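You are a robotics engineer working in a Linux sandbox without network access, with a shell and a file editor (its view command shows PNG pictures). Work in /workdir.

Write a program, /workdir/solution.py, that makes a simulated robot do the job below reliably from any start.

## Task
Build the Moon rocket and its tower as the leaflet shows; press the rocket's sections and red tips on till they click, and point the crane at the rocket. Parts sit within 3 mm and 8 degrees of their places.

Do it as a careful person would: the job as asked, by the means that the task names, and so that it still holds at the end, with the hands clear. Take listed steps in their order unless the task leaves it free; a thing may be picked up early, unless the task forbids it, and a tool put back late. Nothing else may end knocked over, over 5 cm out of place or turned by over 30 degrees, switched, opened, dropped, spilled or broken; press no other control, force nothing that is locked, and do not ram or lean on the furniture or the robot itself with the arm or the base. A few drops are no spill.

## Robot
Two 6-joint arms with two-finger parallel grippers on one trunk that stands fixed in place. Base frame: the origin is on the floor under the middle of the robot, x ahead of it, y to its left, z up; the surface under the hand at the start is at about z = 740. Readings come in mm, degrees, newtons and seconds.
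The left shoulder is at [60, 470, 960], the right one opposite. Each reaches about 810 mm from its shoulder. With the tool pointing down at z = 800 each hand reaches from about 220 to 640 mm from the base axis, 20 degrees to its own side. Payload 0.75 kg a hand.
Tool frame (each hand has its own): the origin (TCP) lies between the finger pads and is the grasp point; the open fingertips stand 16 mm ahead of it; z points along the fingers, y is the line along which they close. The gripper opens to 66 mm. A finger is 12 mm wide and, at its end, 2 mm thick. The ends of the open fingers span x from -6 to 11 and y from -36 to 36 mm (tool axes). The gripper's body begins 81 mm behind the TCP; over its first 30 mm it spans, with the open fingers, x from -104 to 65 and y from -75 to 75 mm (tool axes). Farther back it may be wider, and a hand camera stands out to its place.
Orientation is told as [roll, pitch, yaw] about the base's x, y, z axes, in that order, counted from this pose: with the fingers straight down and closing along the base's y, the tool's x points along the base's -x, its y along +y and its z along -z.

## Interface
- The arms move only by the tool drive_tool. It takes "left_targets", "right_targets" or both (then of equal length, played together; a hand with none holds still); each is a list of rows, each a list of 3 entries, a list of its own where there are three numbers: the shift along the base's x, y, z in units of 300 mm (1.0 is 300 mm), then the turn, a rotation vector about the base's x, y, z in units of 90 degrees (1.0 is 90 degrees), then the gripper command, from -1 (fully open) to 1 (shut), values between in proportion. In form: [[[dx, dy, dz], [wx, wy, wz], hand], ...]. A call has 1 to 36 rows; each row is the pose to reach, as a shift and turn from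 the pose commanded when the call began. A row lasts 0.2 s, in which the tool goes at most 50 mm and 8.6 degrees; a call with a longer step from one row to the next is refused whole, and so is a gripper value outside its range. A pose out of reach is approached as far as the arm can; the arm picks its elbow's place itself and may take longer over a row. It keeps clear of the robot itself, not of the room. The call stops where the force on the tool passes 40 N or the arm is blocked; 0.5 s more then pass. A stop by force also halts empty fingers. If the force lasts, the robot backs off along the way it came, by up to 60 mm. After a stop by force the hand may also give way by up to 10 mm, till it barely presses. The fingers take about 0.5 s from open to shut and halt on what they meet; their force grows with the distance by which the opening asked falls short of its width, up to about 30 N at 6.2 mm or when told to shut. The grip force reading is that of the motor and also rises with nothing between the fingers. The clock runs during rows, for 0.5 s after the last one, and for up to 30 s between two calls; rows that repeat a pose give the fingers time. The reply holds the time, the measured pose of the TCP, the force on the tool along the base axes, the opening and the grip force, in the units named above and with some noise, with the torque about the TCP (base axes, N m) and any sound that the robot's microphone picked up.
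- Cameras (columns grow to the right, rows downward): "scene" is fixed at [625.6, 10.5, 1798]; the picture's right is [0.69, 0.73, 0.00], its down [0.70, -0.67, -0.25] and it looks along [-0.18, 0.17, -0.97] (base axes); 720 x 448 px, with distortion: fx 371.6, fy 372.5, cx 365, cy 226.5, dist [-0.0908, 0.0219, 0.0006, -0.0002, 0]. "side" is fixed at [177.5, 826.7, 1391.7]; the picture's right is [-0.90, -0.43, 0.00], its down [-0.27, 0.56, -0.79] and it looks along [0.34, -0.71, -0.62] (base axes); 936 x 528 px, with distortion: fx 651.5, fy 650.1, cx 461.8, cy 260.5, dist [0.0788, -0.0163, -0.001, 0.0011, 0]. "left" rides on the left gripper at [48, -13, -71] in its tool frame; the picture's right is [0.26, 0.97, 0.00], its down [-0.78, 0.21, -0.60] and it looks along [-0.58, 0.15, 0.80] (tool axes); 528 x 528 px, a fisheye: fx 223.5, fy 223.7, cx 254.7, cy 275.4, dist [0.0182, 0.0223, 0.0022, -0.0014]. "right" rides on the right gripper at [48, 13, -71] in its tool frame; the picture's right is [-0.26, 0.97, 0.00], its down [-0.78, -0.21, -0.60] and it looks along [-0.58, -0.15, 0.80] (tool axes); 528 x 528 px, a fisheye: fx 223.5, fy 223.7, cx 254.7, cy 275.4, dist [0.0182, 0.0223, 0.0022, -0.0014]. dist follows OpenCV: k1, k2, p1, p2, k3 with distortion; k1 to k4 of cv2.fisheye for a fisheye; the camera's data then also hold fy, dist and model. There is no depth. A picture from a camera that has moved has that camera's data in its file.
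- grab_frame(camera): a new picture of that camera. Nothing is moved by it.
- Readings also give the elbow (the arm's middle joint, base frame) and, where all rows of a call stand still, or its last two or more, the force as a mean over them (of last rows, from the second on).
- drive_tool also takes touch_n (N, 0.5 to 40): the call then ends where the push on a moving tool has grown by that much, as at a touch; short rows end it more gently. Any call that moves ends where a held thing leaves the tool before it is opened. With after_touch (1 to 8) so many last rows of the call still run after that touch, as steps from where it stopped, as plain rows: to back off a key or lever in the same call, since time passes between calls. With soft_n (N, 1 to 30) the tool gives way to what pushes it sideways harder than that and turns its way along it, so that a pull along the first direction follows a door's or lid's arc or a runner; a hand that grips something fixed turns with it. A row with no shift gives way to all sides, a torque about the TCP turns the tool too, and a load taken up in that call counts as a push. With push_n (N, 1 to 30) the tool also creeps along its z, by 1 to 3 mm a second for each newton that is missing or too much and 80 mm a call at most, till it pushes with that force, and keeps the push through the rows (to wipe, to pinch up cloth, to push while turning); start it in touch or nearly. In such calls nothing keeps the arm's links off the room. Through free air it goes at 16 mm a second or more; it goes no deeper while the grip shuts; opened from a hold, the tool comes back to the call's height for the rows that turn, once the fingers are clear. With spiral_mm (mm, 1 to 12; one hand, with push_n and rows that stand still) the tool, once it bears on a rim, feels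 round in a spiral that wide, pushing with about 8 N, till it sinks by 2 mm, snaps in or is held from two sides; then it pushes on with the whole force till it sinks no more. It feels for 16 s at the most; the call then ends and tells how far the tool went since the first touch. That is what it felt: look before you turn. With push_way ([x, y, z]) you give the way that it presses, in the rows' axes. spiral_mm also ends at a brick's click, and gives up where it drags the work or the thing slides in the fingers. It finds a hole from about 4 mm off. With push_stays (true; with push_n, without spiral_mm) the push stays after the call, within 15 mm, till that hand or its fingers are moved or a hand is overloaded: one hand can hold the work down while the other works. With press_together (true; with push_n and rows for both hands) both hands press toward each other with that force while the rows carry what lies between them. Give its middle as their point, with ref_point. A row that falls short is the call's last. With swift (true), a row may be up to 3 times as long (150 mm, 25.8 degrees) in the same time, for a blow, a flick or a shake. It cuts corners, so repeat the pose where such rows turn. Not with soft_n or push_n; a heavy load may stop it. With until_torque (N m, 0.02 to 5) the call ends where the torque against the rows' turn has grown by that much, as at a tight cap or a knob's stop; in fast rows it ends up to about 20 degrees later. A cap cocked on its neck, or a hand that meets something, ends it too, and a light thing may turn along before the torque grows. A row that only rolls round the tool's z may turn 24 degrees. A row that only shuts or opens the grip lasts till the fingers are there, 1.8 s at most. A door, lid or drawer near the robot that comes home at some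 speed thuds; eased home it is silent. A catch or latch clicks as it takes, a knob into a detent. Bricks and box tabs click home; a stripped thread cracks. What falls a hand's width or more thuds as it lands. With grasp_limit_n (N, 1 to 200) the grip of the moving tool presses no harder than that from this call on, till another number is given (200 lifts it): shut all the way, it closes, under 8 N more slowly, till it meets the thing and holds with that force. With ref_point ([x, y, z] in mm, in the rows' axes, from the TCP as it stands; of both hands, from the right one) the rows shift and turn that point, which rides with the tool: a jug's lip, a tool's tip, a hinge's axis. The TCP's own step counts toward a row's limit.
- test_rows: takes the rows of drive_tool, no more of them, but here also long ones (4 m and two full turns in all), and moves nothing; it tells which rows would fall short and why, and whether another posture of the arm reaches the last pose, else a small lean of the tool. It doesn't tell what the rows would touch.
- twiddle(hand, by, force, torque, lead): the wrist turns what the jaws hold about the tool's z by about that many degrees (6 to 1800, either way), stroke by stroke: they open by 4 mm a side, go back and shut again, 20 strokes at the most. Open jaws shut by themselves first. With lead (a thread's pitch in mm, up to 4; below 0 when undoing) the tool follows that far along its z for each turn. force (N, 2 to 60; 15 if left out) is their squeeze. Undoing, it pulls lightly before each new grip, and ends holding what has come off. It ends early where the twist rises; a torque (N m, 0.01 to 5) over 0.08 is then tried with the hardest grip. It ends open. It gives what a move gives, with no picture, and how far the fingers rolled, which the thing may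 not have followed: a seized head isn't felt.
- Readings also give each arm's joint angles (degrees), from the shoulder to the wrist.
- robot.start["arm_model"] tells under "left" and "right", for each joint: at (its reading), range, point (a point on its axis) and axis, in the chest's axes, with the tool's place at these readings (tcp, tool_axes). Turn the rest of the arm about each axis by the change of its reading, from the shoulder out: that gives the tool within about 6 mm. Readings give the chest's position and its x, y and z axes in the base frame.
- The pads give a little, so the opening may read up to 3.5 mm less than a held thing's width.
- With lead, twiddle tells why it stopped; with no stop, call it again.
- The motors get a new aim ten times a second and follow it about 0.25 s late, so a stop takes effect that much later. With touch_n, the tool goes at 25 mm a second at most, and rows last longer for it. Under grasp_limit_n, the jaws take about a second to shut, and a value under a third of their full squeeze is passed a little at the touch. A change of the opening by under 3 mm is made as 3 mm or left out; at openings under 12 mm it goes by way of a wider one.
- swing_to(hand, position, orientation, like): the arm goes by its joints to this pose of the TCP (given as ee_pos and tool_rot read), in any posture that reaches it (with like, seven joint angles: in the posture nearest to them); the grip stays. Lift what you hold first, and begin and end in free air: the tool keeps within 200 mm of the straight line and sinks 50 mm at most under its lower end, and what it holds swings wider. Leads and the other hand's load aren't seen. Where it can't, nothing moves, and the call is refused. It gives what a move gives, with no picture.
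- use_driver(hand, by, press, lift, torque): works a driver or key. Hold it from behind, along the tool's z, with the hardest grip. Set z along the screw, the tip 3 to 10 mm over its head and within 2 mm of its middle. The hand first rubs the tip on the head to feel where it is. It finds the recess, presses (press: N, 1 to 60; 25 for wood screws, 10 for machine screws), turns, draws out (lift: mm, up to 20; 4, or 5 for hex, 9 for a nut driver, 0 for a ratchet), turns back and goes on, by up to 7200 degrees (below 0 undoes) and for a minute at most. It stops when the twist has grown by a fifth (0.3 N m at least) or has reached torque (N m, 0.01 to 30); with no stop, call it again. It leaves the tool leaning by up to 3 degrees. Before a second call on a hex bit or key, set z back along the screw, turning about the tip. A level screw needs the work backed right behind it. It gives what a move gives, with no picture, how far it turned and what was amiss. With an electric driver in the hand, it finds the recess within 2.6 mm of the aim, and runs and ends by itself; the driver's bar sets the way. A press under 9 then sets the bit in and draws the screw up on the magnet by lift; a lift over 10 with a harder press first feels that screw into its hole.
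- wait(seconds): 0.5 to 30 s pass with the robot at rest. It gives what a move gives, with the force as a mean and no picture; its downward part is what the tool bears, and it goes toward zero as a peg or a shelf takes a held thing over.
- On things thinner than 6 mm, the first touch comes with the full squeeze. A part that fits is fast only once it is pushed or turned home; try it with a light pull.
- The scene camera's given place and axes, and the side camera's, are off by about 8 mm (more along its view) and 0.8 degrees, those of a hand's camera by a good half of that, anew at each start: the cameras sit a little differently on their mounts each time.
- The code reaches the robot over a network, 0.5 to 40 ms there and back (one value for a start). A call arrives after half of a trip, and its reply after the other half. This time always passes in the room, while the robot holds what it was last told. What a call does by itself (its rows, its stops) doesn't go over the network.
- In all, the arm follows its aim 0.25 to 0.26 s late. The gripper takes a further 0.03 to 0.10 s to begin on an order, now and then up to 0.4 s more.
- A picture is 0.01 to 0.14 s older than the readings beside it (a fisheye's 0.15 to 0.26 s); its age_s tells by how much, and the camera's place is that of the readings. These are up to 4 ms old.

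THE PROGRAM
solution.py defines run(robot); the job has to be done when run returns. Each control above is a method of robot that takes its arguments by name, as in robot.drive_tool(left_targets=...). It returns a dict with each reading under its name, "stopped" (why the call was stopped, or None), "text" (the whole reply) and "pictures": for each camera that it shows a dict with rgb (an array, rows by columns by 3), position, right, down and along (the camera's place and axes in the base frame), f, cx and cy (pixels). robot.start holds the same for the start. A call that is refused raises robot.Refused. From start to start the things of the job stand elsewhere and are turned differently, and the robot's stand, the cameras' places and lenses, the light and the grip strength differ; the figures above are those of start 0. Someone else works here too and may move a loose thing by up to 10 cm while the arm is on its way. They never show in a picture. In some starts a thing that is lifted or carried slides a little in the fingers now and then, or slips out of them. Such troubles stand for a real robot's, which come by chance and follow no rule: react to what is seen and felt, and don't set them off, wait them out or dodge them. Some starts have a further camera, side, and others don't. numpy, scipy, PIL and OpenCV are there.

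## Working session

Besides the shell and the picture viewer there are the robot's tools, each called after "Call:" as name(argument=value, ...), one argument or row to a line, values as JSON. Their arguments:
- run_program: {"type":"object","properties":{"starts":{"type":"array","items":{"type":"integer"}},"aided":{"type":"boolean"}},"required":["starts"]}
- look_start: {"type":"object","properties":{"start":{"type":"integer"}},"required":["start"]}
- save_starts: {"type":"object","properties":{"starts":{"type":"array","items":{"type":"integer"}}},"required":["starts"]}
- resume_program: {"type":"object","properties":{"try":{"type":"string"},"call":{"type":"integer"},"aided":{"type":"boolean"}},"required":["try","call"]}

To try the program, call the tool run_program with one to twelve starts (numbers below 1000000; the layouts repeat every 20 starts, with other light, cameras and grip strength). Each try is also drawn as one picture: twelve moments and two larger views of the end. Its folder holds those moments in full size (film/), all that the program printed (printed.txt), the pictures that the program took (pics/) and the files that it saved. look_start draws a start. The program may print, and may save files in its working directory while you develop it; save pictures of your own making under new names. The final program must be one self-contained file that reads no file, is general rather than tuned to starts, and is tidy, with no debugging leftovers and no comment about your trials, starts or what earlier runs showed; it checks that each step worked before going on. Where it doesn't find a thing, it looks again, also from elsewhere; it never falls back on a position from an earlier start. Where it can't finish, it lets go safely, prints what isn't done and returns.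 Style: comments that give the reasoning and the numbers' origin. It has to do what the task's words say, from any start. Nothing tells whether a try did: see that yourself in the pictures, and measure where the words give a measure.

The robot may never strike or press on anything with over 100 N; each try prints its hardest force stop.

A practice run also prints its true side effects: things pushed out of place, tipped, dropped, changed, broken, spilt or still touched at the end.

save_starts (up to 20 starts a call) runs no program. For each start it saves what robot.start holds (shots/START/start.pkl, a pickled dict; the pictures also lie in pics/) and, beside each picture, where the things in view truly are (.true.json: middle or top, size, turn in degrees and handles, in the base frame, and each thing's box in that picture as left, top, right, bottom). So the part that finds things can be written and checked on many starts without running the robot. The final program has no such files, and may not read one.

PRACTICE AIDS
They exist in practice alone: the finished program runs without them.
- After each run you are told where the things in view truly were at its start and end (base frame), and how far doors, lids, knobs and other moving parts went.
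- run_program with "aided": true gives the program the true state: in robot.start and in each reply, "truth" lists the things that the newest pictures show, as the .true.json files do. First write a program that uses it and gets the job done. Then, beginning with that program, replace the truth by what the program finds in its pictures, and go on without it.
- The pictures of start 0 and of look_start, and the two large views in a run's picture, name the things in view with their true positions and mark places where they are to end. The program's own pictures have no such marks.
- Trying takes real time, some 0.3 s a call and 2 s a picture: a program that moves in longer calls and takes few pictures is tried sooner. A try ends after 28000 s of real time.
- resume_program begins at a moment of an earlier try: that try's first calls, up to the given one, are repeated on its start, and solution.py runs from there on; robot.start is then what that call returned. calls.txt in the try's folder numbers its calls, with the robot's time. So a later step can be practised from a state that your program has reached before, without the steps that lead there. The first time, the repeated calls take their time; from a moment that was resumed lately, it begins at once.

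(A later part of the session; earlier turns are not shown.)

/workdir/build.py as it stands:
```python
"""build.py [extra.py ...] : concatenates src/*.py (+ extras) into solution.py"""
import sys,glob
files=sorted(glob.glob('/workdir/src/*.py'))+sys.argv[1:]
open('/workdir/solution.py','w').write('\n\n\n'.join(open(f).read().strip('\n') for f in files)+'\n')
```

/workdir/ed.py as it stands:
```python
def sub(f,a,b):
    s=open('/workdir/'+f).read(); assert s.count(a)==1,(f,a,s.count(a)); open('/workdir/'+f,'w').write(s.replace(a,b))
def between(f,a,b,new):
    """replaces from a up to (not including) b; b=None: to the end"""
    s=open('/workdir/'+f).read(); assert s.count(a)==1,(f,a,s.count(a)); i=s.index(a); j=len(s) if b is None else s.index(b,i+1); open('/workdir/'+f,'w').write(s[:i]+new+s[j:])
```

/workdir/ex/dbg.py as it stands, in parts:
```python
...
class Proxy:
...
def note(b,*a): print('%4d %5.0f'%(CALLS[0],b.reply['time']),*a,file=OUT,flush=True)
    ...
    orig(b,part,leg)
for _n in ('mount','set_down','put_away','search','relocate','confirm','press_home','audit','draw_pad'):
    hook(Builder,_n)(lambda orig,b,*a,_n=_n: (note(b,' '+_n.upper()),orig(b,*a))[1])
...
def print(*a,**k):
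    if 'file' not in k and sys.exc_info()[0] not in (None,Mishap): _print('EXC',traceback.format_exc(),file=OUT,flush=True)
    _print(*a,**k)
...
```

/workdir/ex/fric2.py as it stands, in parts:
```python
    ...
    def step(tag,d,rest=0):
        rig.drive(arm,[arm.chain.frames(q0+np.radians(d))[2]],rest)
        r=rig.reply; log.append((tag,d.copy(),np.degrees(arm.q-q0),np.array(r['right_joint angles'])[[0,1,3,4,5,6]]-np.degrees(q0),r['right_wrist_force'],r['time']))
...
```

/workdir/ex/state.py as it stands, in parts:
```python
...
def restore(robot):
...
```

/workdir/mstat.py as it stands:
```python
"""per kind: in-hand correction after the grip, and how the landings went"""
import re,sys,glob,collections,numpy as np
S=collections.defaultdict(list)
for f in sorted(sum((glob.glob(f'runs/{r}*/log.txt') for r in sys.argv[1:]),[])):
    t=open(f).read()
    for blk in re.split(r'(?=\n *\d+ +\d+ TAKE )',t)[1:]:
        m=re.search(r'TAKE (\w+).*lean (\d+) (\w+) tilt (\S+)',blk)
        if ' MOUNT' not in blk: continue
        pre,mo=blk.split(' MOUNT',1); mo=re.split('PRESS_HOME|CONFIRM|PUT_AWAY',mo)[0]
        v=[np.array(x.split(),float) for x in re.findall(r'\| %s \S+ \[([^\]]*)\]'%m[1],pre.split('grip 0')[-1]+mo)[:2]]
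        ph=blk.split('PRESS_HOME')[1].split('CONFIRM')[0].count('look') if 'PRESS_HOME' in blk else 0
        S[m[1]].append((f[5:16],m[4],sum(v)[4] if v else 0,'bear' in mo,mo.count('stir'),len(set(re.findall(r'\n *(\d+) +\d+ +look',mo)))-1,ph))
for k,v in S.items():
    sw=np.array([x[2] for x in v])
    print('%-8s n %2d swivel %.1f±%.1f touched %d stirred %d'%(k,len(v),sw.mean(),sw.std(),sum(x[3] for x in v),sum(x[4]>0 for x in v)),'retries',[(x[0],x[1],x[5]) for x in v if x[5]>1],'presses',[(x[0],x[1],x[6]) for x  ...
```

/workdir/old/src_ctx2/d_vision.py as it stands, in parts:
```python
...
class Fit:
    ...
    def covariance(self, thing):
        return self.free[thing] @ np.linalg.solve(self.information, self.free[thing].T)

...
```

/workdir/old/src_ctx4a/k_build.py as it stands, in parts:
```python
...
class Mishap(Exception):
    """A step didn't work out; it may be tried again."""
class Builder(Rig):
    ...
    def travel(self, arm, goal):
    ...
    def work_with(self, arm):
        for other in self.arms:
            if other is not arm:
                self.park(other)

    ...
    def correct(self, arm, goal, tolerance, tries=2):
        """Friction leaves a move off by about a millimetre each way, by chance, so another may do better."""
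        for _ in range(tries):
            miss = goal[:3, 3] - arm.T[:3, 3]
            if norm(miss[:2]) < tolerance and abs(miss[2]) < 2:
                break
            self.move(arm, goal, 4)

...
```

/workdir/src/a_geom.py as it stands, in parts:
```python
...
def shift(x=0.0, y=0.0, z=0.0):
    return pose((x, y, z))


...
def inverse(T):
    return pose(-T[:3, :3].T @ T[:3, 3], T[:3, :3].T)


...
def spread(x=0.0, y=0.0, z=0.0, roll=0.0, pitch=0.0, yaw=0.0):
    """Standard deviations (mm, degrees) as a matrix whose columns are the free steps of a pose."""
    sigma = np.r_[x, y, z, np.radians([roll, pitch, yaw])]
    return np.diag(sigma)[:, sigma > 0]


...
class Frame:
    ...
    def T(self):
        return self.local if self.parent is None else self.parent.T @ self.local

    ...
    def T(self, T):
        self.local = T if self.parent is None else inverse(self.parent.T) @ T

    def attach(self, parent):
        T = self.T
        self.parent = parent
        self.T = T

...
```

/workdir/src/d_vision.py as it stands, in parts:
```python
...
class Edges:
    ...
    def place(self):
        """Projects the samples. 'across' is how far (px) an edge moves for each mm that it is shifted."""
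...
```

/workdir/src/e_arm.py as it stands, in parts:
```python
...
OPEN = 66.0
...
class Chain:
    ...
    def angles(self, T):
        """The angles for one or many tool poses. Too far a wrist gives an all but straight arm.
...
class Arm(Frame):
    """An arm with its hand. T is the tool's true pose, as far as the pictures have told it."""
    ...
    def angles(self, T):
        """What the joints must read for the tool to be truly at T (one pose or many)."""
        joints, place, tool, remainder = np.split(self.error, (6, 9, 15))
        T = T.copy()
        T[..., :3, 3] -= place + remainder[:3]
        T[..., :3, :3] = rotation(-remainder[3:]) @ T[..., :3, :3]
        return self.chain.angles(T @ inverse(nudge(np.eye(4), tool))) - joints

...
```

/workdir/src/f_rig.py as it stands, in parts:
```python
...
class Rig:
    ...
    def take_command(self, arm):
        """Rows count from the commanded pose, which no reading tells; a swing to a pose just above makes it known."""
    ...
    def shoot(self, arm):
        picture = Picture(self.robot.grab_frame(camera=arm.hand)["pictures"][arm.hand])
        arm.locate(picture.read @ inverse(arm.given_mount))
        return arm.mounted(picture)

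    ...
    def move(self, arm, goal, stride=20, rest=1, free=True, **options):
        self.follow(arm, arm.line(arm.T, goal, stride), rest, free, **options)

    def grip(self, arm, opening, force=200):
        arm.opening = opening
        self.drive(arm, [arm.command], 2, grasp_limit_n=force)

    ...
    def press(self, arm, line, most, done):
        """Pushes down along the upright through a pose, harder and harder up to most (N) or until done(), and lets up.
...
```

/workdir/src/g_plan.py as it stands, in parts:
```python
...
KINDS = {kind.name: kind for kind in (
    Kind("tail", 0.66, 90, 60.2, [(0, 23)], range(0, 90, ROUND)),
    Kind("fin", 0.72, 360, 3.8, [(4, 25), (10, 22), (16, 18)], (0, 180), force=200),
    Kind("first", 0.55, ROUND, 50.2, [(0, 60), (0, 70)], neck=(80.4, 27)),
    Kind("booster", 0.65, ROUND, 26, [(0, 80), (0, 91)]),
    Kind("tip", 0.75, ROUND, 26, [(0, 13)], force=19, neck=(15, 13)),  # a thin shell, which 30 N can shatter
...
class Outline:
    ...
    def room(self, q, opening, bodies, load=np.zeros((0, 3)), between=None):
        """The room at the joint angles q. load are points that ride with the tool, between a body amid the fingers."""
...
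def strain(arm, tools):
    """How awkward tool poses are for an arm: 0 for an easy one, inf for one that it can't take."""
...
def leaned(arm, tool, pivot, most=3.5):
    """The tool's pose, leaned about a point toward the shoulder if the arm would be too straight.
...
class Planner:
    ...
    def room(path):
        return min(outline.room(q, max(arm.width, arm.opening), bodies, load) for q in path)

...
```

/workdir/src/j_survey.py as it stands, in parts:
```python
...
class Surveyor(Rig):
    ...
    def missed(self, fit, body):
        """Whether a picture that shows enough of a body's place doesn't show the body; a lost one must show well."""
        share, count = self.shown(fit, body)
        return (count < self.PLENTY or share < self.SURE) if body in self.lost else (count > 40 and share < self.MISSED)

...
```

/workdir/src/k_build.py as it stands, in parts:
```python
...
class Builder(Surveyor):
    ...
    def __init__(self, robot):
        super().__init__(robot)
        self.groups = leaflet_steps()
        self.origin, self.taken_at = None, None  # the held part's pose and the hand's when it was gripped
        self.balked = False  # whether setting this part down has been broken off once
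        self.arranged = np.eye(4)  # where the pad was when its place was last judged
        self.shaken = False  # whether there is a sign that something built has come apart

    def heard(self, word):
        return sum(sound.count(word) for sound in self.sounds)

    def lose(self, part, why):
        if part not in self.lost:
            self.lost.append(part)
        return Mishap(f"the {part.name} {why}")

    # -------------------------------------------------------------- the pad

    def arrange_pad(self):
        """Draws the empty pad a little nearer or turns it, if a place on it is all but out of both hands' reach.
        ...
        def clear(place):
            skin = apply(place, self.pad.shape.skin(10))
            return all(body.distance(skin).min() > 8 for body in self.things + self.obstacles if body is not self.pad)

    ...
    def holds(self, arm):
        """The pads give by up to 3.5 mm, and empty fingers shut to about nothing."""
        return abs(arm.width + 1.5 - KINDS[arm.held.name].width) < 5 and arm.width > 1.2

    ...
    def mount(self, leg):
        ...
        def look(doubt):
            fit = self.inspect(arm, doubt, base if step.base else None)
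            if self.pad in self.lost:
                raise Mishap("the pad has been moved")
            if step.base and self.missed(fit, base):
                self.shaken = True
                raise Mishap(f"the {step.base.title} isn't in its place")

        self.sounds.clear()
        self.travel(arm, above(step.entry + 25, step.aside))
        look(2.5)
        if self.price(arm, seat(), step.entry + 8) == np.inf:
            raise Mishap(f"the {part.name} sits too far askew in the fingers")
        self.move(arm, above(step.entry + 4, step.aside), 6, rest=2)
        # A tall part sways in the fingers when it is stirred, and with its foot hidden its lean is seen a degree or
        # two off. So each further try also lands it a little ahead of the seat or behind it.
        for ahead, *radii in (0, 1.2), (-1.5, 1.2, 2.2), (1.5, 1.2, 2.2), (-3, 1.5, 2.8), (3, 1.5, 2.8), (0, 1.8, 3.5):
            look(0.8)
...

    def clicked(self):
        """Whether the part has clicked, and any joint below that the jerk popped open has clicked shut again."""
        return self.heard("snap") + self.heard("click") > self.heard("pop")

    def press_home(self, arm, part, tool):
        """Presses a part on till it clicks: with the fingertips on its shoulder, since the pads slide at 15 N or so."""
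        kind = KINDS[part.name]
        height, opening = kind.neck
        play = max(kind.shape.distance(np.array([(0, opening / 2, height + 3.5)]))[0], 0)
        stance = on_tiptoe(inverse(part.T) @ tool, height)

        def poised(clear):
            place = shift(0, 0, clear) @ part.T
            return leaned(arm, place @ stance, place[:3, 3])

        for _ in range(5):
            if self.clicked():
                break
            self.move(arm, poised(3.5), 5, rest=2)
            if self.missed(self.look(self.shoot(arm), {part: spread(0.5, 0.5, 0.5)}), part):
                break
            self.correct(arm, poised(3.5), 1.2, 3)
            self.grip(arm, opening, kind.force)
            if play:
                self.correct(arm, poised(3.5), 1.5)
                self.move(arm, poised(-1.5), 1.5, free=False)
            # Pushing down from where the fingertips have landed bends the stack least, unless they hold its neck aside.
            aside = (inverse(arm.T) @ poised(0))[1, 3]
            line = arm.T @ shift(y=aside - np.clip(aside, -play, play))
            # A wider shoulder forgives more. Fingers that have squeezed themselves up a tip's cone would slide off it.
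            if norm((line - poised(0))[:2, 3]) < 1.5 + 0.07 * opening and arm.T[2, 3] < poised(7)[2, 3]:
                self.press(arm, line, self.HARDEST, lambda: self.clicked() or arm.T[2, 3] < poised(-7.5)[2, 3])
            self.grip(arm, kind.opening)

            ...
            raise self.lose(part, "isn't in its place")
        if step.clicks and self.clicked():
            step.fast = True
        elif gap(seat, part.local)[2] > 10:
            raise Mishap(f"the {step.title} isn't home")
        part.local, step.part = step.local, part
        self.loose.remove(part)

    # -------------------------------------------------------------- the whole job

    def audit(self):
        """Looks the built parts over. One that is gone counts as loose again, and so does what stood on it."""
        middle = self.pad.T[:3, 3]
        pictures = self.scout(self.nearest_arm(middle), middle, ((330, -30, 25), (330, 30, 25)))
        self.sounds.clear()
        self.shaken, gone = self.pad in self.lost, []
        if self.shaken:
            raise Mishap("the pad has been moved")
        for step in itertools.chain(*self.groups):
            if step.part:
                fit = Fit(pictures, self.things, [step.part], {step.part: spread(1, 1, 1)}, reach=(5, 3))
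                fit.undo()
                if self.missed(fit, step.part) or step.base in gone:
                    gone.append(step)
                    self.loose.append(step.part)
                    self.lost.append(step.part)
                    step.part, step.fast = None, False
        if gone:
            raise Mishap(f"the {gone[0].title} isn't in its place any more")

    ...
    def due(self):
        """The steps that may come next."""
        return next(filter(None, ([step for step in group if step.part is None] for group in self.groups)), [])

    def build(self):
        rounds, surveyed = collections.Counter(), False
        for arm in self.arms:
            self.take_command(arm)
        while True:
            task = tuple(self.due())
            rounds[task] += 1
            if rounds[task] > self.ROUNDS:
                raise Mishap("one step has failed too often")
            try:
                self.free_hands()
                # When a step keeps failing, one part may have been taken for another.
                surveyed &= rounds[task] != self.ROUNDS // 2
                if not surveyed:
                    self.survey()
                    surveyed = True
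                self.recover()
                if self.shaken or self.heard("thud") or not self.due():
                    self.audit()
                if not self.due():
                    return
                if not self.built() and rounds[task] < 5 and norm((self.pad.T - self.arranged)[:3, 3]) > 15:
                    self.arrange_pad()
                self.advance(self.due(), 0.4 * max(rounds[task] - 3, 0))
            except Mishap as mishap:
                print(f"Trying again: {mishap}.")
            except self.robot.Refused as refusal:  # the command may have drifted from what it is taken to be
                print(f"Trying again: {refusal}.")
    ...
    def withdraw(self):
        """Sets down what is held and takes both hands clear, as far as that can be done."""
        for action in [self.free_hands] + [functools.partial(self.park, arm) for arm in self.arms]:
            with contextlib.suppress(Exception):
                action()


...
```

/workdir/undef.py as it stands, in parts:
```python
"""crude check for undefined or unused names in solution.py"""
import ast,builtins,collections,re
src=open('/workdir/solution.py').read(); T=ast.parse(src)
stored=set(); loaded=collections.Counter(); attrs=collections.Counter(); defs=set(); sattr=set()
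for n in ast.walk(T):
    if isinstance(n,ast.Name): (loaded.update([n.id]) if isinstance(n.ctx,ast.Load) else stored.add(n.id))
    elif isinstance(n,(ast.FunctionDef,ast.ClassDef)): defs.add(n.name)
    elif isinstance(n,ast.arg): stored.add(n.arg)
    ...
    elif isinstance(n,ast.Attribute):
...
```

Call:
resume_program(
  try="042_start103",
  call=867,
  aided=true,
)

```text
start 103: the program ran to its end; ended at 2005 s after 23 calls; force stops 0; side effects: none; picture: runs/045_start103/film.png
truly, at the start (base frame, mm): launch pad middle [405.0, -68.0, 758.0], turned 90.0 degrees; tail section middle [389.0, 308.0, 765.0], turned -91.0 degrees; red tail fin middle [281.0, 300.0, 761.0], turned -91.0 degrees; red tail fin middle [279.0, 205.0, 761.0], turned -91.0 degrees; red tail fin middle [323.0, 299.0, 761.0], turned -91.0 degrees; red tail fin middle [321.0, 204.0, 761.0], turned -91.0 degrees; strap-on booster middle [483.0, 231.0, 797.0], turned -91.0 degrees; tower section middle [485.0, -330.0, 800.0], turned -90.0 degrees; strap-on booster middle [481.0, 171.0, 797.0], turned -91.0 degrees; tower section middle [485.0, -390.0, 800.0], turned -90.0 degrees; yellow crane middle [395.0, -389.0, 759.0], turned -80.0 degrees; first stage middle [481.0, 306.0, 788.0], turned -91.0 degrees; black interstage ring middle [298.0, -253.0, 756.0], turned -90.0 degrees; second stage middle [482.0, -253.0, 776.0], turned -90.0 degrees; third stage middle [390.0, -245.0, 767.0], turned -90.0 degrees; silver capsule middle [298.0, -327.0, 761.0], turned -90.0 degrees
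truly, at the end (base frame, mm): launch pad middle [405.0, -68.0, 758.0], turned 90.0 degrees; tail section middle [405.0, -28.0, 783.0], turned 135.0 degrees; red tail fin middle [435.0, 1.0, 779.0], turned 45.0 degrees; red tail fin middle [377.0, -57.0, 779.0], turned -135.0 degrees; red tail fin middle [376.0, 2.0, 779.0], turned 135.0 degrees; red tail fin middle [434.0, -56.0, 779.0], turned -45.0 degrees; strap-on booster middle [405.0, 17.0, 815.0], turned -135.0 degrees; tower section middle [485.0, -330.0, 800.0], turned -90.0 degrees; strap-on booster middle [405.0, -72.0, 815.0], turned -135.0 degrees; tower section middle [485.0, -390.0, 800.0], turned -90.0 degrees; yellow crane middle [395.0, -389.0, 759.0], turned -80.0 degrees; first stage middle [405.0, -28.0, 841.0], turned -78.0 degrees; black interstage ring middle [405.0, -28.0, 889.0], turned -163.0 degrees; second stage middle [405.0, -28.0, 925.0], turned 97.0 degrees; third stage middle [405.0, -28.0, 972.0], turned 149.0 degrees; silver capsule middle [298.0, -327.0, 761.0], turned -90.0 degrees
```

```bash
cd /workdir; python build.py; cat runs/045_start103/log.txt | cut -c1-150
```

```text
   0  1969 third stage
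   2  1972   move [-0.2 -0.2 -0.9]  F [-4.8 -5.1 -3.2]
   2  1972 BEST 0.4450365902092719 [[ -0.1   1.   -0.2 405. ]
 [  0.5   0.3   0.9 -35.9]
 [  0.9   0.   -0.5 866.6]
 [  0.    0.    0.    1. ]]
   3  1982  travel right [421. -96. 899.] [ 1.4 -0.4  0.8] q [27. 33. 95. 76. 63. 57.] bias [ 0.1 -0.1  0.1 -0.  -0.2  0. ]
   4  1982   look g 0.97/85 b 0.94/82 MOVED[ 2.1  0.3 -0. ] p 0.93/296 MOVED[2.2 1.  0.4] arm [ 2.6  3.2 10.6] | first 0.78/102 [0.6 0.2 0.9 0.  0.  0
   5  1986   move [-0.6 -0.1 -0.6]  F [-4.1 -2.3  2. ]
   6  1986   look g 0.94/87 b 0.89/62 p 0.90/283 arm [ 0.3  0.  -0.3] | first 0.77/127 [ 0.1 -0.1 -0.1  0.   0.  -0. ]  
   7  1989   move [-0.9 -0.2 -0.3]  F [-4.7 -3.1  1.8]
   8  1989   look g 0.97/86 b 0.98/13 p 0.95/252 arm [ 0.6 -0.4 -0.4] | first 0.64/97 [-0.2  0.1 -0.   0.   0.  -0. ]  
   9  1990   move [0.7 0.5 0.5]  F [-1.5 -0.8  0.1]
  10  1992   grip 0 -> 48.0 29.8 [0.2 0.4 0.1]
  11  1992 TRUTH gripped [('tail ', 405.0, -27.0, 783.0, 0), ('first', 405.0, -27.0, 842.0, 0), ('third', 405.0, -27.0, 973.0, 0)]
  12  1993     bear 4 trim [0. 0.] off [-0.   0.  -0.1 -0.1 -0.1  0. ] F [1.9 1.5 2.1] w 48.0
  13  1994     bear 8 trim [ 0. -0.] off [ 0.2  0.1 -0.2 -0.1 -0.1 -0.1] F [2.  0.2 6.3] w 48.0
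  14  1996     bear 12 trim [-0.1 -0.1] off [-0.  -0.1 -0.4 -0.1 -0.1 -0.1] F [-1.7 -0.8  9. ] w 48.0
  15  1997     bear 16 trim [-0.1  0. ] off [-0.  -0.1 -0.5 -0.1 -0.  -0. ] F [ 2.4  1.2 14.1] w 48.0
  16  1998     bear 20 trim [-0.1  0.1] off [ 0.  -0.  -0.6  0.  -0.1 -0.1] F [ 2.2  2.7 16.8] w 48.0
  17         !! ['heard: snap']
  17  2000     bear 24 trim [-0.2  0.1] off [ 0.3 -0.3 -1.8 -0.1 -0.1 -0.2] F [ 1.2  2.5 18.3] w 48.0
  18  2001     bear 16 trim [-0.3  0.2] off [ 0.3 -0.2 -1.6 -0.1 -0.1 -0.2] F [ 3.9  0.8 13.1] w 48.0
  19  2002     bear 8 trim [-0.3  0.2] off [ 0.2 -0.4 -1.5 -0.1 -0.  -0.2] F [0.1 0.2 6.3] w 48.0
  20  2004     bear 0 trim [0. 0.] off [ 0.2 -0.4 -1.4 -0.1 -0.  -0.1] F [-1.5 -0.6 -0.4] w 48.0
  21  2004 TRUTH pressed [('tail ', 405.0, -28.0, 784.0, 0), ('first', 405.0, -28.0, 841.0, 0), ('third', 405.0, -28.0, 972.0, 0)]
  22  2005   grip 66.0 -> 66.0 0.1 [-0.1 -0.   0.1]
  23  2005 TRUTH open [('tail ', 405.0, -28.0, 783.0, 0), ('first', 405.0, -28.0, 841.0, 0), ('third', 405.0, -28.0, 972.0, 0)]
```

```bash
cd /workdir; export OMP_NUM_THREADS=1; head -32 src/a_geom.py; python - <<'E'
from ed import *
f='src/k_build.py'
sub(f,'''        self.shaken = False  # whether there is a sign that something built has come apart

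    def heard(self, word):
        return sum(sound.count(word) for sound in self.sounds)
''','''        self.shaken = False  # whether there is a sign that something built has come apart

    def heard(self, words):
        return re.findall(words, " ".join(self.sounds))

    def clicked(self):
        """Whether the last sound of a joint was that of closing."""
        return self.heard("snap|click|pop")[-1:] not in ([], ["pop"])

    def sprung(self):
        """Whether a joint has popped open with no click to make up for it, besides that of the part being pressed."""
        return len(self.heard("pop")) >= max(len(self.heard("snap|click")), 1)
''')
sub(f,'''    def clicked(self):
        """Whether the part has clicked, and any joint below that the jerk popped open has clicked shut again."""
        return self.heard("snap") + self.heard("click") > self.heard("pop")

''','')
sub(f,'''            return leaned(arm, place @ stance, place[:3, 3])

        for _ in range(5):''','''            return leaned(arm, place @ stance, place[:3, 3])

        def done():
            return self.clicked() and not self.sprung() or arm.T[2, 3] < poised(-7.5)[2, 3]

        for _ in range(5):''')
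sub(f,'''self.press(arm, line, self.HARDEST, lambda: self.clicked() or arm.T[2, 3] < poised(-7.5)[2, 3])''','''self.press(arm, line, self.HARDEST, done)''')
sub(f,'''    # -------------------------------------------------------------- the whole job
''','''    def mend(self, step):
        """Presses home a part in the midst of the stack, whose joint doesn't close under a push from the top.

        The hand comes in from the side, below the rest of the stack, and pushes by the friction of its hardest grip."""
        part, kind = step.part, KINDS[step.name]
        others = [body for body in self.things + self.obstacles if body is not part]
        tools = (part.T @ kind.spins[:, None] @ kind.holds).reshape(-1, 1, 4, 4)
        ways = itertools.product(self.arms, tools @ np.array([shift(z=-back) for back in (70, 35, 0)]))
        for arm, way in sorted(ways, key=lambda option: strain(*option).max()):
            if strain(arm, way).max() > 8:
                raise Mishap(f"the {step.title} is out of both hands' reach")
            if all(self.outlines[arm].room(arm.angles(tool), OPEN, others, between=part) > 0.9 for tool in way):
                break
        self.work_with(arm)
        arm.opening, holds = OPEN, inverse(part.T) @ way
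        self.travel(arm, way[0])
        for hold in holds[1:]:
            self.look(self.shoot(arm), {part: spread(0.5, 0.5, 0.5)})
            self.move(arm, part.T @ hold, 5, rest=2)
        self.correct(arm, part.T @ holds[2], 1, 3)
        self.grip(arm, 0)
        for lift in 0, 6, 6:  # a stuck part gets a fresh start
            line = arm.T
            self.move(arm, shift(z=lift) @ line, 1.5, free=False)
            self.move(arm, line, 1.5, free=False)
            self.press(arm, line, self.HARDEST, lambda: self.clicked() or arm.T[2, 3] < line[2, 3] - 4)
            if self.clicked():
                break
        step.fast = self.clicked()
        self.grip(arm, OPEN)
        self.move(arm, part.T @ holds[0], 5, rest=2)

    # -------------------------------------------------------------- the whole job
''')
sub(f,'''        self.sounds.clear()
        self.shaken, gone =''','''        self.shaken, gone =''')
sub(f,'''        rounds, surveyed = collections.Counter(), False
        for arm''','''        rounds, surveyed = collections.Counter(), False
        # The whole stack's leverage bears on its lowest joint, so that is the one to pop open at a jerk.
        lowest = next(step for step in itertools.chain(*self.groups) if step.clicks)
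        for arm''')
sub(f,'''                raise Mishap("one step has failed too often")
            try:''','''                raise Mishap("one step has failed too often")
            self.shaken |= bool(self.heard("thud"))
            lowest.fast &= not self.sprung()
            self.sounds.clear()
            try:''')
sub(f,'''                if self.shaken or self.heard("thud") or not self.due():
                    self.audit()
''','''                if lowest.part and not lowest.fast and not self.shaken and rounds[lowest] < 3:
                    rounds[lowest] += 1
                    self.mend(lowest)
                if self.shaken or not self.due():
                    self.audit()
''')
E
grep -n "^import\|^from" src/a_geom.py
```

```text
"""Builds the Moon rocket and its tower from the parts in the two trays.

The arms' readings are some mm and degrees off, so every picture of a hand's camera is fitted to models of the
kit, which places the parts and calibrates the arm at once. Each of the leaflet's steps is planned for whichever
hand can do it, is checked by sight, touch and sound, and is tried again from a fresh look if it didn't work.
"""

import collections
import contextlib
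import functools
import itertools

import cv2
import numpy as np
from scipy.ndimage import gaussian_filter1d
from scipy.spatial import ConvexHull
from scipy.spatial.transform import Rotation


# ------------------------------------------------------------------ poses
# A pose is a 4 x 4 matrix; lengths are in mm, angles in degrees unless noted.

def pose(place=(0, 0, 0), axes=None):
    T = np.eye(4)
    T[:3, 3] = place
    if axes is not None:
        T[:3, :3] = axes
    return T


def shift(x=0.0, y=0.0, z=0.0):
    return pose((x, y, z))
8:import collections
9:import contextlib
10:import functools
11:import itertools
13:import cv2
14:import numpy as np
15:from scipy.ndimage import gaussian_filter1d
16:from scipy.spatial import ConvexHull
17:from scipy.spatial.transform import Rotation
```

```bash
cd /workdir; export OMP_NUM_THREADS=1; python - <<'E'
from ed import *
f='src/k_build.py'
sub('src/a_geom.py','import itertools\n','import itertools\nimport re\n')
sub(f,'''            self.shaken |= bool(self.heard("thud"))
            lowest.fast &= not self.sprung()
            self.sounds.clear()
            try:''','''            try:''')
sub(f,'''                if lowest.part and not lowest.fast and not self.shaken and rounds[lowest] < 3:
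                    rounds[lowest] += 1
                    self.mend(lowest)
                if self.shaken or not self.due():
                    self.audit()
''','''                self.shaken |= bool(self.heard("thud"))
                lowest.fast &= not self.sprung()
                self.sounds.clear()
                if self.shaken or not self.due():
                    self.audit()
                if lowest.part and not lowest.fast and rounds[lowest] < 3:
                    rounds[lowest] += 1
                    self.mend(lowest)
                    continue
''')
sub(f,'''            self.look(self.shoot(arm), {part: spread(0.5, 0.5, 0.5)})
            self.move(arm, part.T @ hold, 5, rest=2)
''','''            if self.missed(self.look(self.shoot(arm), {part: spread(0.5, 0.5, 0.5)}), part) or self.pad in self.lost:
                self.shaken = True
                raise Mishap(f"the {step.title} isn't in its place")
            self.move(arm, part.T @ hold, 5, rest=2)
''')
sub('ex/dbg.py',"'audit','draw_pad')","'audit','draw_pad','mend')")
E
cat > ex/x2.py <<'E'
def run(robot):
    b=restore(Proxy(robot)); arm=b.arms[1]; part=[p for p in b.loose if p.was_held][0]; step=b.due()[0]; note(b,step.title)
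    part.attach(step.base.part); part.T=shift(z=-1.6)@part.T; step.part,step.fast=part,True; b.loose.remove(part)
    b.take_command(arm); b.move(arm,shift(z=40)@arm.T,5); b.parked.add(b.arms[0])
    b.covariance[:21,:21]+=np.diag(Arm.DOUBT**2)*0.1; b.covariance[21:42,21:42]+=np.diag(Arm.DOUBT**2)*0.1
    b.sounds[:]=['heard: pop','heard: snap']; b.survey=lambda:None
    b.build(); b.withdraw(); print([(s.title,s.fast) for s in itertools.chain(*b.groups) if s.clicks])
E
python build.py; python undef.py; python build.py ex/dbg.py ex/state.py ex/x2.py; python -c "import solution"
```

```text
undefined []
unused []
self attrs undefined []
long lines []
```

Call:
resume_program(
  try="042_start103",
  call=867,
  aided=true,
)

```text
start 103: the program ran to its end; ended at 2357 s after 215 calls; force stops 0; side effects: none; picture: runs/046_start103/film.png
truly, at the start (base frame, mm): launch pad middle [405.0, -68.0, 758.0], turned 90.0 degrees; tail section middle [389.0, 308.0, 765.0], turned -91.0 degrees; red tail fin middle [281.0, 300.0, 761.0], turned -91.0 degrees; red tail fin middle [279.0, 205.0, 761.0], turned -91.0 degrees; red tail fin middle [323.0, 299.0, 761.0], turned -91.0 degrees; red tail fin middle [321.0, 204.0, 761.0], turned -91.0 degrees; strap-on booster middle [483.0, 231.0, 797.0], turned -91.0 degrees; tower section middle [485.0, -330.0, 800.0], turned -90.0 degrees; strap-on booster middle [481.0, 171.0, 797.0], turned -91.0 degrees; tower section middle [485.0, -390.0, 800.0], turned -90.0 degrees; yellow crane middle [395.0, -389.0, 759.0], turned -80.0 degrees; first stage middle [481.0, 306.0, 788.0], turned -91.0 degrees; black interstage ring middle [298.0, -253.0, 756.0], turned -90.0 degrees; second stage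 middle [482.0, -253.0, 776.0], turned -90.0 degrees; third stage middle [390.0, -245.0, 767.0], turned -90.0 degrees; silver capsule middle [298.0, -327.0, 761.0], turned -90.0 degrees
truly, at the end (base frame, mm): launch pad middle [405.0, -68.0, 758.0], turned 90.0 degrees; tail section middle [405.0, -27.0, 783.0], turned 135.0 degrees; red tail fin middle [434.0, 2.0, 779.0], turned 45.0 degrees; red tail fin middle [377.0, -57.0, 779.0], turned -135.0 degrees; red tail fin middle [376.0, 1.0, 779.0], turned 135.0 degrees; red tail fin middle [435.0, -57.0, 779.0], turned -45.0 degrees; strap-on booster middle [405.0, 17.0, 815.0], turned -135.0 degrees; tower section middle [406.0, -142.0, 918.0], turned -90.0 degrees; strap-on booster middle [405.0, -72.0, 815.0], turned -135.0 degrees; tower section middle [406.0, -142.0, 818.0], turned -180.0 degrees; yellow crane middle [406.0, -117.0, 977.0], turned 90.0 degrees; first stage middle [405.0, -27.0, 841.0], turned -78.0 degrees; black interstage ring middle [405.0, -27.0, 889.0], turned -163.0 degrees; second stage middle [405.0, -27.0, 925.0], turned 97.0 degrees; third stage middle [405.0, -27.0, 972.0], turned 149.0 degrees; silver capsule middle [405.0, -27.0, 1004.0], turned 143.0 degrees
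Trying again: the capsule isn't where it was.
[('first stage', True), ('red tip', True), ('red tip', True), ('black ring', True), ('second stage', True), ('third stage', True), ('capsule', True), ('escape tower', True)]
```

```bash
cd /workdir; python build.py; grep -E "MEND|bear|!!|MISHAP|EXC|TAKE" runs/046_start103/log.txt | cut -c1-130 | head -70
```

```text
   4  1974  MEND
  14  2003     bear 4 trim [0. 0.] off [ 0.4 -0.1  0.2 -0.  -0.   0.2] F [ 1.1 -2.   1.7] w 48.4
  15  2005     bear 8 trim [-0.3  0.1] off [ 0.1  0.2  0.1 -0.  -0.1  0.1] F [ 2.2 -0.9  5.4] w 48.4
  16  2006     bear 12 trim [-0.4 -0.1] off [-0.2  0.2 -0.3  0.   0.1  0.2] F [ 0.4 -0.9  8.9] w 48.4
  17  2007     bear 16 trim [-0.2 -0.2] off [-0.2  0.3 -0.5 -0.  -0.   0.1] F [ 2.2 -1.2 13.5] w 48.4
  18  2008     bear 20 trim [-0.1 -0.4] off [-0.3  0.4 -0.6 -0.  -0.1  0.1] F [ 0.2 -1.7 16.8] w 48.4
  19         !! ['heard: snap']
  19  2010     bear 24 trim [ 0.1 -0.7] off [ 0.9  0.6 -1.3  0.2 -0.2  0.4] F [ 1.8 -3.1 19.5] w 48.0
  20  2011     bear 16 trim [-0.4 -0.8] off [ 1.   0.5 -1.3  0.3 -0.1  0.4] F [ 1.7 -1.4 13.6] w 48.0
  21  2012     bear 8 trim [-0.6 -0.6] off [ 0.9  0.5 -1.3  0.3 -0.1  0.4] F [ 0.5 -0.4  6. ] w 48.0
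  22  2014     bear 0 trim [0. 0.] off [ 0.5  0.5 -1.   0.2 -0.2  0.2] F [-0.3  0.1 -2. ] w 48.0
  25  2027 TAKE capsule [ 293. -332.  744.] lean 0 right tilt -24 grip [ 0.  0. 15.] to capsule
  27       MISHAP the capsule isn't where it was
  35  2052 TAKE capsule [ 292. -325.  744.] lean 0 right tilt -24 grip [ 0.  0. 15.] to capsule
  54  2085     bear 4 trim [0. 0.] off [-0.3  0.2  2.8 -0.1  0.1  0.1] F [1.7 2.4 1.6] w 23.9
  55  2087     bear 0 trim [0. 0.] off [-0.4  0.3  2.9 -0.1  0.1  0.1] F [0.2 1.1 0.2] w 23.9
  64  2097     bear 4 trim [0. 0.] off [-0.5 -0.8 -0.2 -0.1  0.1  0. ] F [-1.  -1.6  3. ] w 10.2
  65  2098     bear 4 trim [0.4 0.6] off [-0.6 -1.3 -0.  -0.3  0.2  0. ] F [-2.6 -3.5  0.6] w 10.2
  66  2100     bear 4 trim [0.9 1.7] off [-0.5 -1.5 -0.  -0.4  0.1  0.1] F [-4.  -4.7 -0.2] w 10.2
  67  2101     bear 8 trim [1.3 2.9] off [ 0.1 -0.1 -0.6 -0.4  0.1  0.1] F [-3.6 -4.4  4.8] w 10.2
  68  2102     bear 12 trim [1.2 3. ] off [ 0.2  0.5 -0.7 -0.2  0.3  0.1] F [-3.2 -5.   8. ] w 10.2
  69         !! ['heard: snap']
  69  2103     bear 16 trim [1.1 2.6] off [-0.   0.2 -1.9 -0.4  0.3  0.2] F [-2.4 -3.  12.8] w 10.5
  70  2105     bear 8 trim [0.5 1.2] off [ 0.7  1.2 -1.6 -0.2  0.1  0. ] F [2.5 3.  9.4] w 10.2
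  71  2106     bear 0 trim [0. 0.] off [ 0.7  1.3 -1.1 -0.   0.  -0. ] F [3.6 4.6 4.1] w 10.2
  74  2109 TAKE escape [ 294. -388.  744.] lean 0 right tilt 24 grip [ 0.  0. 14.] to escape tower
 100  2160     bear 4 trim [0. 0.] off [ 0.5 -0.2 -0.5  0.1  0.1  0. ] F [2.9 3.6 4.5] w 12.1
 101         !! ['heard: snap']
 101  2161     bear 8 trim [-0.4  0.2] off [-0.2 -1.2 -1.7 -0.2  0.3  0.1] F [-0.9 -0.1  5.9] w 12.1
 102  2162     bear 0 trim [0. 0.] off [ 0.3 -0.3 -1.3 -0.1  0.   0.1] F [ 0.4  1.3 -1.2] w 12.1
 105  2166 TAKE tower [ 478. -390.  744.] lean 0 right tilt -12 grip [ 0.  0. 80.] to lower tower section
 120  2198     bear 4 trim [0. 0.] off [ 0.4 -0.4 10.1 -0.2  0.1  0.4] F [1.9 1.9 2.4] w 26.0
 121  2200     bear 8 trim [-0.3  0.3] off [-0.9 -0.7  7.9 -0.2  0.   0.1] F [ 0.4 -0.4  0.7] w 26.0
 122  2201     bear 0 trim [0. 0.] off [-0.8 -0.9  8.1 -0.2  0.1 -0. ] F [-2.4 -1.9 -2. ] w 26.0
 127  2207 TAKE tower [ 479. -331.  744.] lean 0 right tilt 0 grip [ 0.  0. 80.] to upper tower section
 148  2240 TAKE crane [ 389. -370.  744.] lean 0 right tilt 0 grip [ 0.  0. 19.] to crane
 166  2275     bear 4 trim [0. 0.] off [-0.9 -1.2 12.9 -0.1 -0.   0. ] F [-2.2 -1.5  1. ] w 25.4
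 167  2276     bear 4 trim [0.8 1. ] off [-0.9 -1.1 12.8 -0.1 -0.   0. ] F [-3.5 -3.5  0.7] w 25.4
 168  2277     bear 4 trim [1.5 1.9] off [-0.  -0.1 12.7  0.  -0.   0. ] F [-5.7 -4.7 -0.2] w 25.4
 169  2279     bear 8 trim [1.5 2. ] off [-0.   0.2 12.6  0.  -0.   0. ] F [-3.5 -4.2  2.4] w 25.4
 170  2280     bear 0 trim [0. 0.] off [ 0.5  0.9 13.   0.1 -0.1  0. ] F [1.5 2.7 1.4] w 25.4
 172  2286     bear 4 trim [0. 0.] off [-1.  -0.5 12.7  0.2 -0.1  0. ] F [-0.6 -0.3  1.9] w 25.4
 173  2287     bear 4 trim [0.8 0.4] off [-1.2 -0.7 12.8  0.2 -0.   0. ] F [-3.7 -2.5  0.5] w 25.4
 174  2289     bear 4 trim [1.8 0.9] off [-0.6 -0.2 12.7  0.1 -0.   0. ] F [-4.9 -4.8  0.3] w 25.4
 175  2290     bear 8 trim [2.3 1. ] off [ 0.2 -0.1 12.6 -0.1  0.1  0. ] F [-3.3 -1.5  4.4] w 25.4
 176  2291     bear 0 trim [0. 0.] off [ 0.2  0.2 12.8  0.   0.1  0. ] F [1.7 2.9 1.7] w 25.4
 183  2299     bear 4 trim [0. 0.] off [-1.  -0.9 12.8  0.1  0.  -0. ] F [-1.3 -2.1  1.6] w 25.4
 184  2301     bear 4 trim [0.8 0.7] off [-0.9 -0.9 12.8 -0.   0.1 -0. ] F [-3.8 -4.  -0.2] w 25.4
 185  2302     bear 4 trim [1.5 1.5] off [ 0.1 -0.3 12.8 -0.1  0.   0. ] F [-4.2 -4.5  0.2] w 25.4
 186  2303     bear 8 trim [1.5 1.7] off [ 0.2  0.2 12.7 -0.   0.  -0. ] F [-2.3 -2.7  5. ] w 25.4
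 187  2305     bear 0 trim [0. 0.] off [ 0.1  0.2 12.9 -0.   0.1  0. ] F [ 0.6  0.1 -0.7] w 25.4
 189  2311     bear 4 trim [0. 0.] off [-0.4 -0.5 12.8 -0.1  0.   0.1] F [-1.5 -2.3  1.1] w 25.4
 190  2312     bear 8 trim [0.3 0.4] off [ 0.2 -0.1 12.7 -0.  -0.1  0.1] F [2.6 1.6 6. ] w 25.4
 191  2314     bear 0 trim [0. 0.] off [-0.6 -0.1 12.9  0.1  0.   0.1] F [-0.8 -1.7 -0.6] w 25.4
 193  2320     bear 4 trim [0. 0.] off [-1.1 -0.9 12.8  0.2 -0.1 -0.1] F [-2.1 -1.2  1.3] w 25.4
 194  2321     bear 4 trim [0.9 0.7] off [-1.3 -1.  12.8  0.1  0.  -0.1] F [-3.8 -4.7  1. ] w 25.4
 195  2322     bear 4 trim [1.9 1.6] off [ 0.3  0.2 12.6  0.1  0.  -0.1] F [-4.4 -4.4  0.8] w 25.4
 196  2324     bear 8 trim [1.7 1.4] off [ 0.5  0.4 12.5  0.1  0.  -0.1] F [-2.2 -0.7  5.7] w 25.4
 197  2325     bear 0 trim [0. 0.] off [ 0.1 -0.  12.7 -0.1  0.1 -0.1] F [-1.  -1.2 -1.1] w 25.4
 204  2333     bear 4 trim [0. 0.] off [ 0.9  0.7  7.8  0.2 -0.1 -0.1] F [2.8 2.3 1.4] w 25.4
 205  2334     bear 0 trim [0. 0.] off [-0.  -0.2  7.7 -0.1  0.1 -0.1] F [ 1.3  0.8 -0.6] w 25.4
```

```bash
cd /workdir && ls && wc -l solution.py src/*.py && python undef.py
```

```text
D.pkl
armfit.py
ba.py
build.py
cal.pkl
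cam.py
camfit.py
corr.py
ed.py
endv.py
ex
exlib.py
fric.py
hand.py
lib.py
log.txt
mkres.py
mont.py
mstat.py
o1
o2
off.py
old
ph.py
pics
pj.pkl
pj.py
pj2.py
plot.py
pr.py
pst.py
rs.py
runs
shapes_d.py
shots
solution.py
src
start0
t.py
t1.py
t4.py
t5.py
t6.py
t7.py
tipfit.py
tips.pkl
tl.py
tl2.py
tparts.py
tplan.py
tr.py
truth.py
tscene.py
undef.py
v
wb.py
  2437 solution.py
   133 src/a_geom.py
   184 src/b_solids.py
   114 src/c_models.py
   250 src/d_vision.py
   197 src/e_arm.py
   141 src/f_rig.py
   318 src/g_plan.py
   191 src/h_find.py
    53 src/i_steps.py
   339 src/j_survey.py
   499 src/k_build.py
  4856 total
undefined []
unused []
self attrs undefined []
long lines []
```

```bash
cd /workdir && export OMP_NUM_THREADS=1 && python mstat.py 041 2>&1 | tail -60
```

```text
tail     n  6 swivel 0.1±0.3 touched 2 stirred 1 retries [('041_start93', '12', 2), ('041_start94', '0', 2), ('041_start95', '24', 2), ('041_start96', '12', 2), ('041_start97', '34', 2), ('041_start98', '0', 2)] presses []
fin      n 24 swivel -0.5±2.0 touched 7 stirred 1 retries [('041_start93', '-12', 2), ('041_start93', '-12', 2), ('041_start93', '24', 2), ('041_start93', '24', 2), ('041_start94', '0', 2), ('041_start94', '0', 2), ('041_start94', '0', 2), ('041_start94', '-12', 2), ('041_start95', '12', 2), ('041_start95', '24', 2), ('041_start95', '34', 2), ('041_start95', '54', 2), ('041_start96', '0', 2), ('041_start96', '0', 2), ('041_start96', '12', 2), ('041_start96', '12', 2), ('041_start97', '-24', 2), ('041_start97', '43', 2), ('041_start97', '12', 2), ('041_start97', '12', 2), ('041_start98', '0', 2), ('041_start98', '0', 2), ('041_start98', '-12', 2), ('041_start98', '12', 2)] presses []
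first    n  7 swivel 0.1±0.6 touched 0 stirred 0 retries [('041_start93', '24', 2), ('041_start94', '0', 2), ('041_start95', '24', 2), ('041_start96', '12', 2), ('041_start97', '34', 2), ('041_start98', '0', 2)] presses []
booster  n 12 swivel 0.0±0.3 touched 2 stirred 0 retries [('041_start93', '12', 2), ('041_start93', '24', 2), ('041_start94', '0', 2), ('041_start94', '0', 2), ('041_start95', '24', 2), ('041_start95', '24', 2), ('041_start96', '0', 2), ('041_start96', '24', 2), ('041_start97', '24', 2), ('041_start97', '12', 2), ('041_start98', '0', 2), ('041_start98', '0', 2)] presses []
tip      n 12 swivel -1.3±1.4 touched 4 stirred 1 retries [('041_start93', '62', 2), ('041_start93', '34', 2), ('041_start94', '-43', 2), ('041_start94', '0', 2), ('041_start95', '62', 2), ('041_start95', '34', 2), ('041_start96', '62', 2), ('041_start96', '24', 2), ('041_start97', '-43', 2), ('041_start97', '43', 2), ('041_start98', '0', 2), ('041_start98', '12', 2)] presses []
ring     n  6 swivel -0.2±0.5 touched 3 stirred 2 retries [('041_start93', '-34', 2), ('041_start94', '24', 2), ('041_start95', '12', 2), ('041_start96', '24', 2), ('041_start97', '-12', 2), ('041_start98', '24', 2)] presses []
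second   n  6 swivel -0.1±0.3 touched 1 stirred 1 retries [('041_start93', '34', 2), ('041_start94', '54', 2), ('041_start95', '24', 2), ('041_start96', '34', 2), ('041_start97', '12', 2), ('041_start98', '24', 2)] presses []
third    n  6 swivel -0.8±0.9 touched 5 stirred 2 retries [('041_start93', '43', 4), ('041_start94', '34', 2), ('041_start95', '24', 2), ('041_start96', '34', 2), ('041_start97', '-24', 2), ('041_start98', '34', 2)] presses []
capsule  n  6 swivel -0.2±1.7 touched 2 stirred 0 retries [('041_start93', '43', 2), ('041_start94', '43', 2), ('041_start95', '24', 2), ('041_start96', '34', 2), ('041_start97', '-24', 2), ('041_start98', '34', 2)] presses []
escape   n  6 swivel 0.9±1.0 touched 2 stirred 0 retries [('041_start93', '49', 2), ('041_start94', '12', 2), ('041_start95', '-34', 2), ('041_start96', '43', 2), ('041_start97', '24', 2), ('041_start98', '34', 2)] presses []
tower    n 12 swivel 0.2±0.4 touched 4 stirred 2 retries [('041_start93', '43', 2), ('041_start93', '49', 2), ('041_start94', '24', 2), ('041_start94', '34', 2), ('041_start95', '0', 2), ('041_start95', '0', 2), ('041_start96', '62', 2), ('041_start96', '-62', 2), ('041_start97', '0', 2), ('041_start97', '12', 2), ('041_start98', '-62', 2), ('041_start98', '75', 2)] presses []
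crane    n  6 swivel 0.0±0.3 touched 0 stirred 0 retries [('041_start93', '24', 2), ('041_start94', '-34', 2), ('041_start95', '0', 2), ('041_start96', '34', 2), ('041_start97', '-34', 2), ('041_start98', '34', 2)] presses []
```

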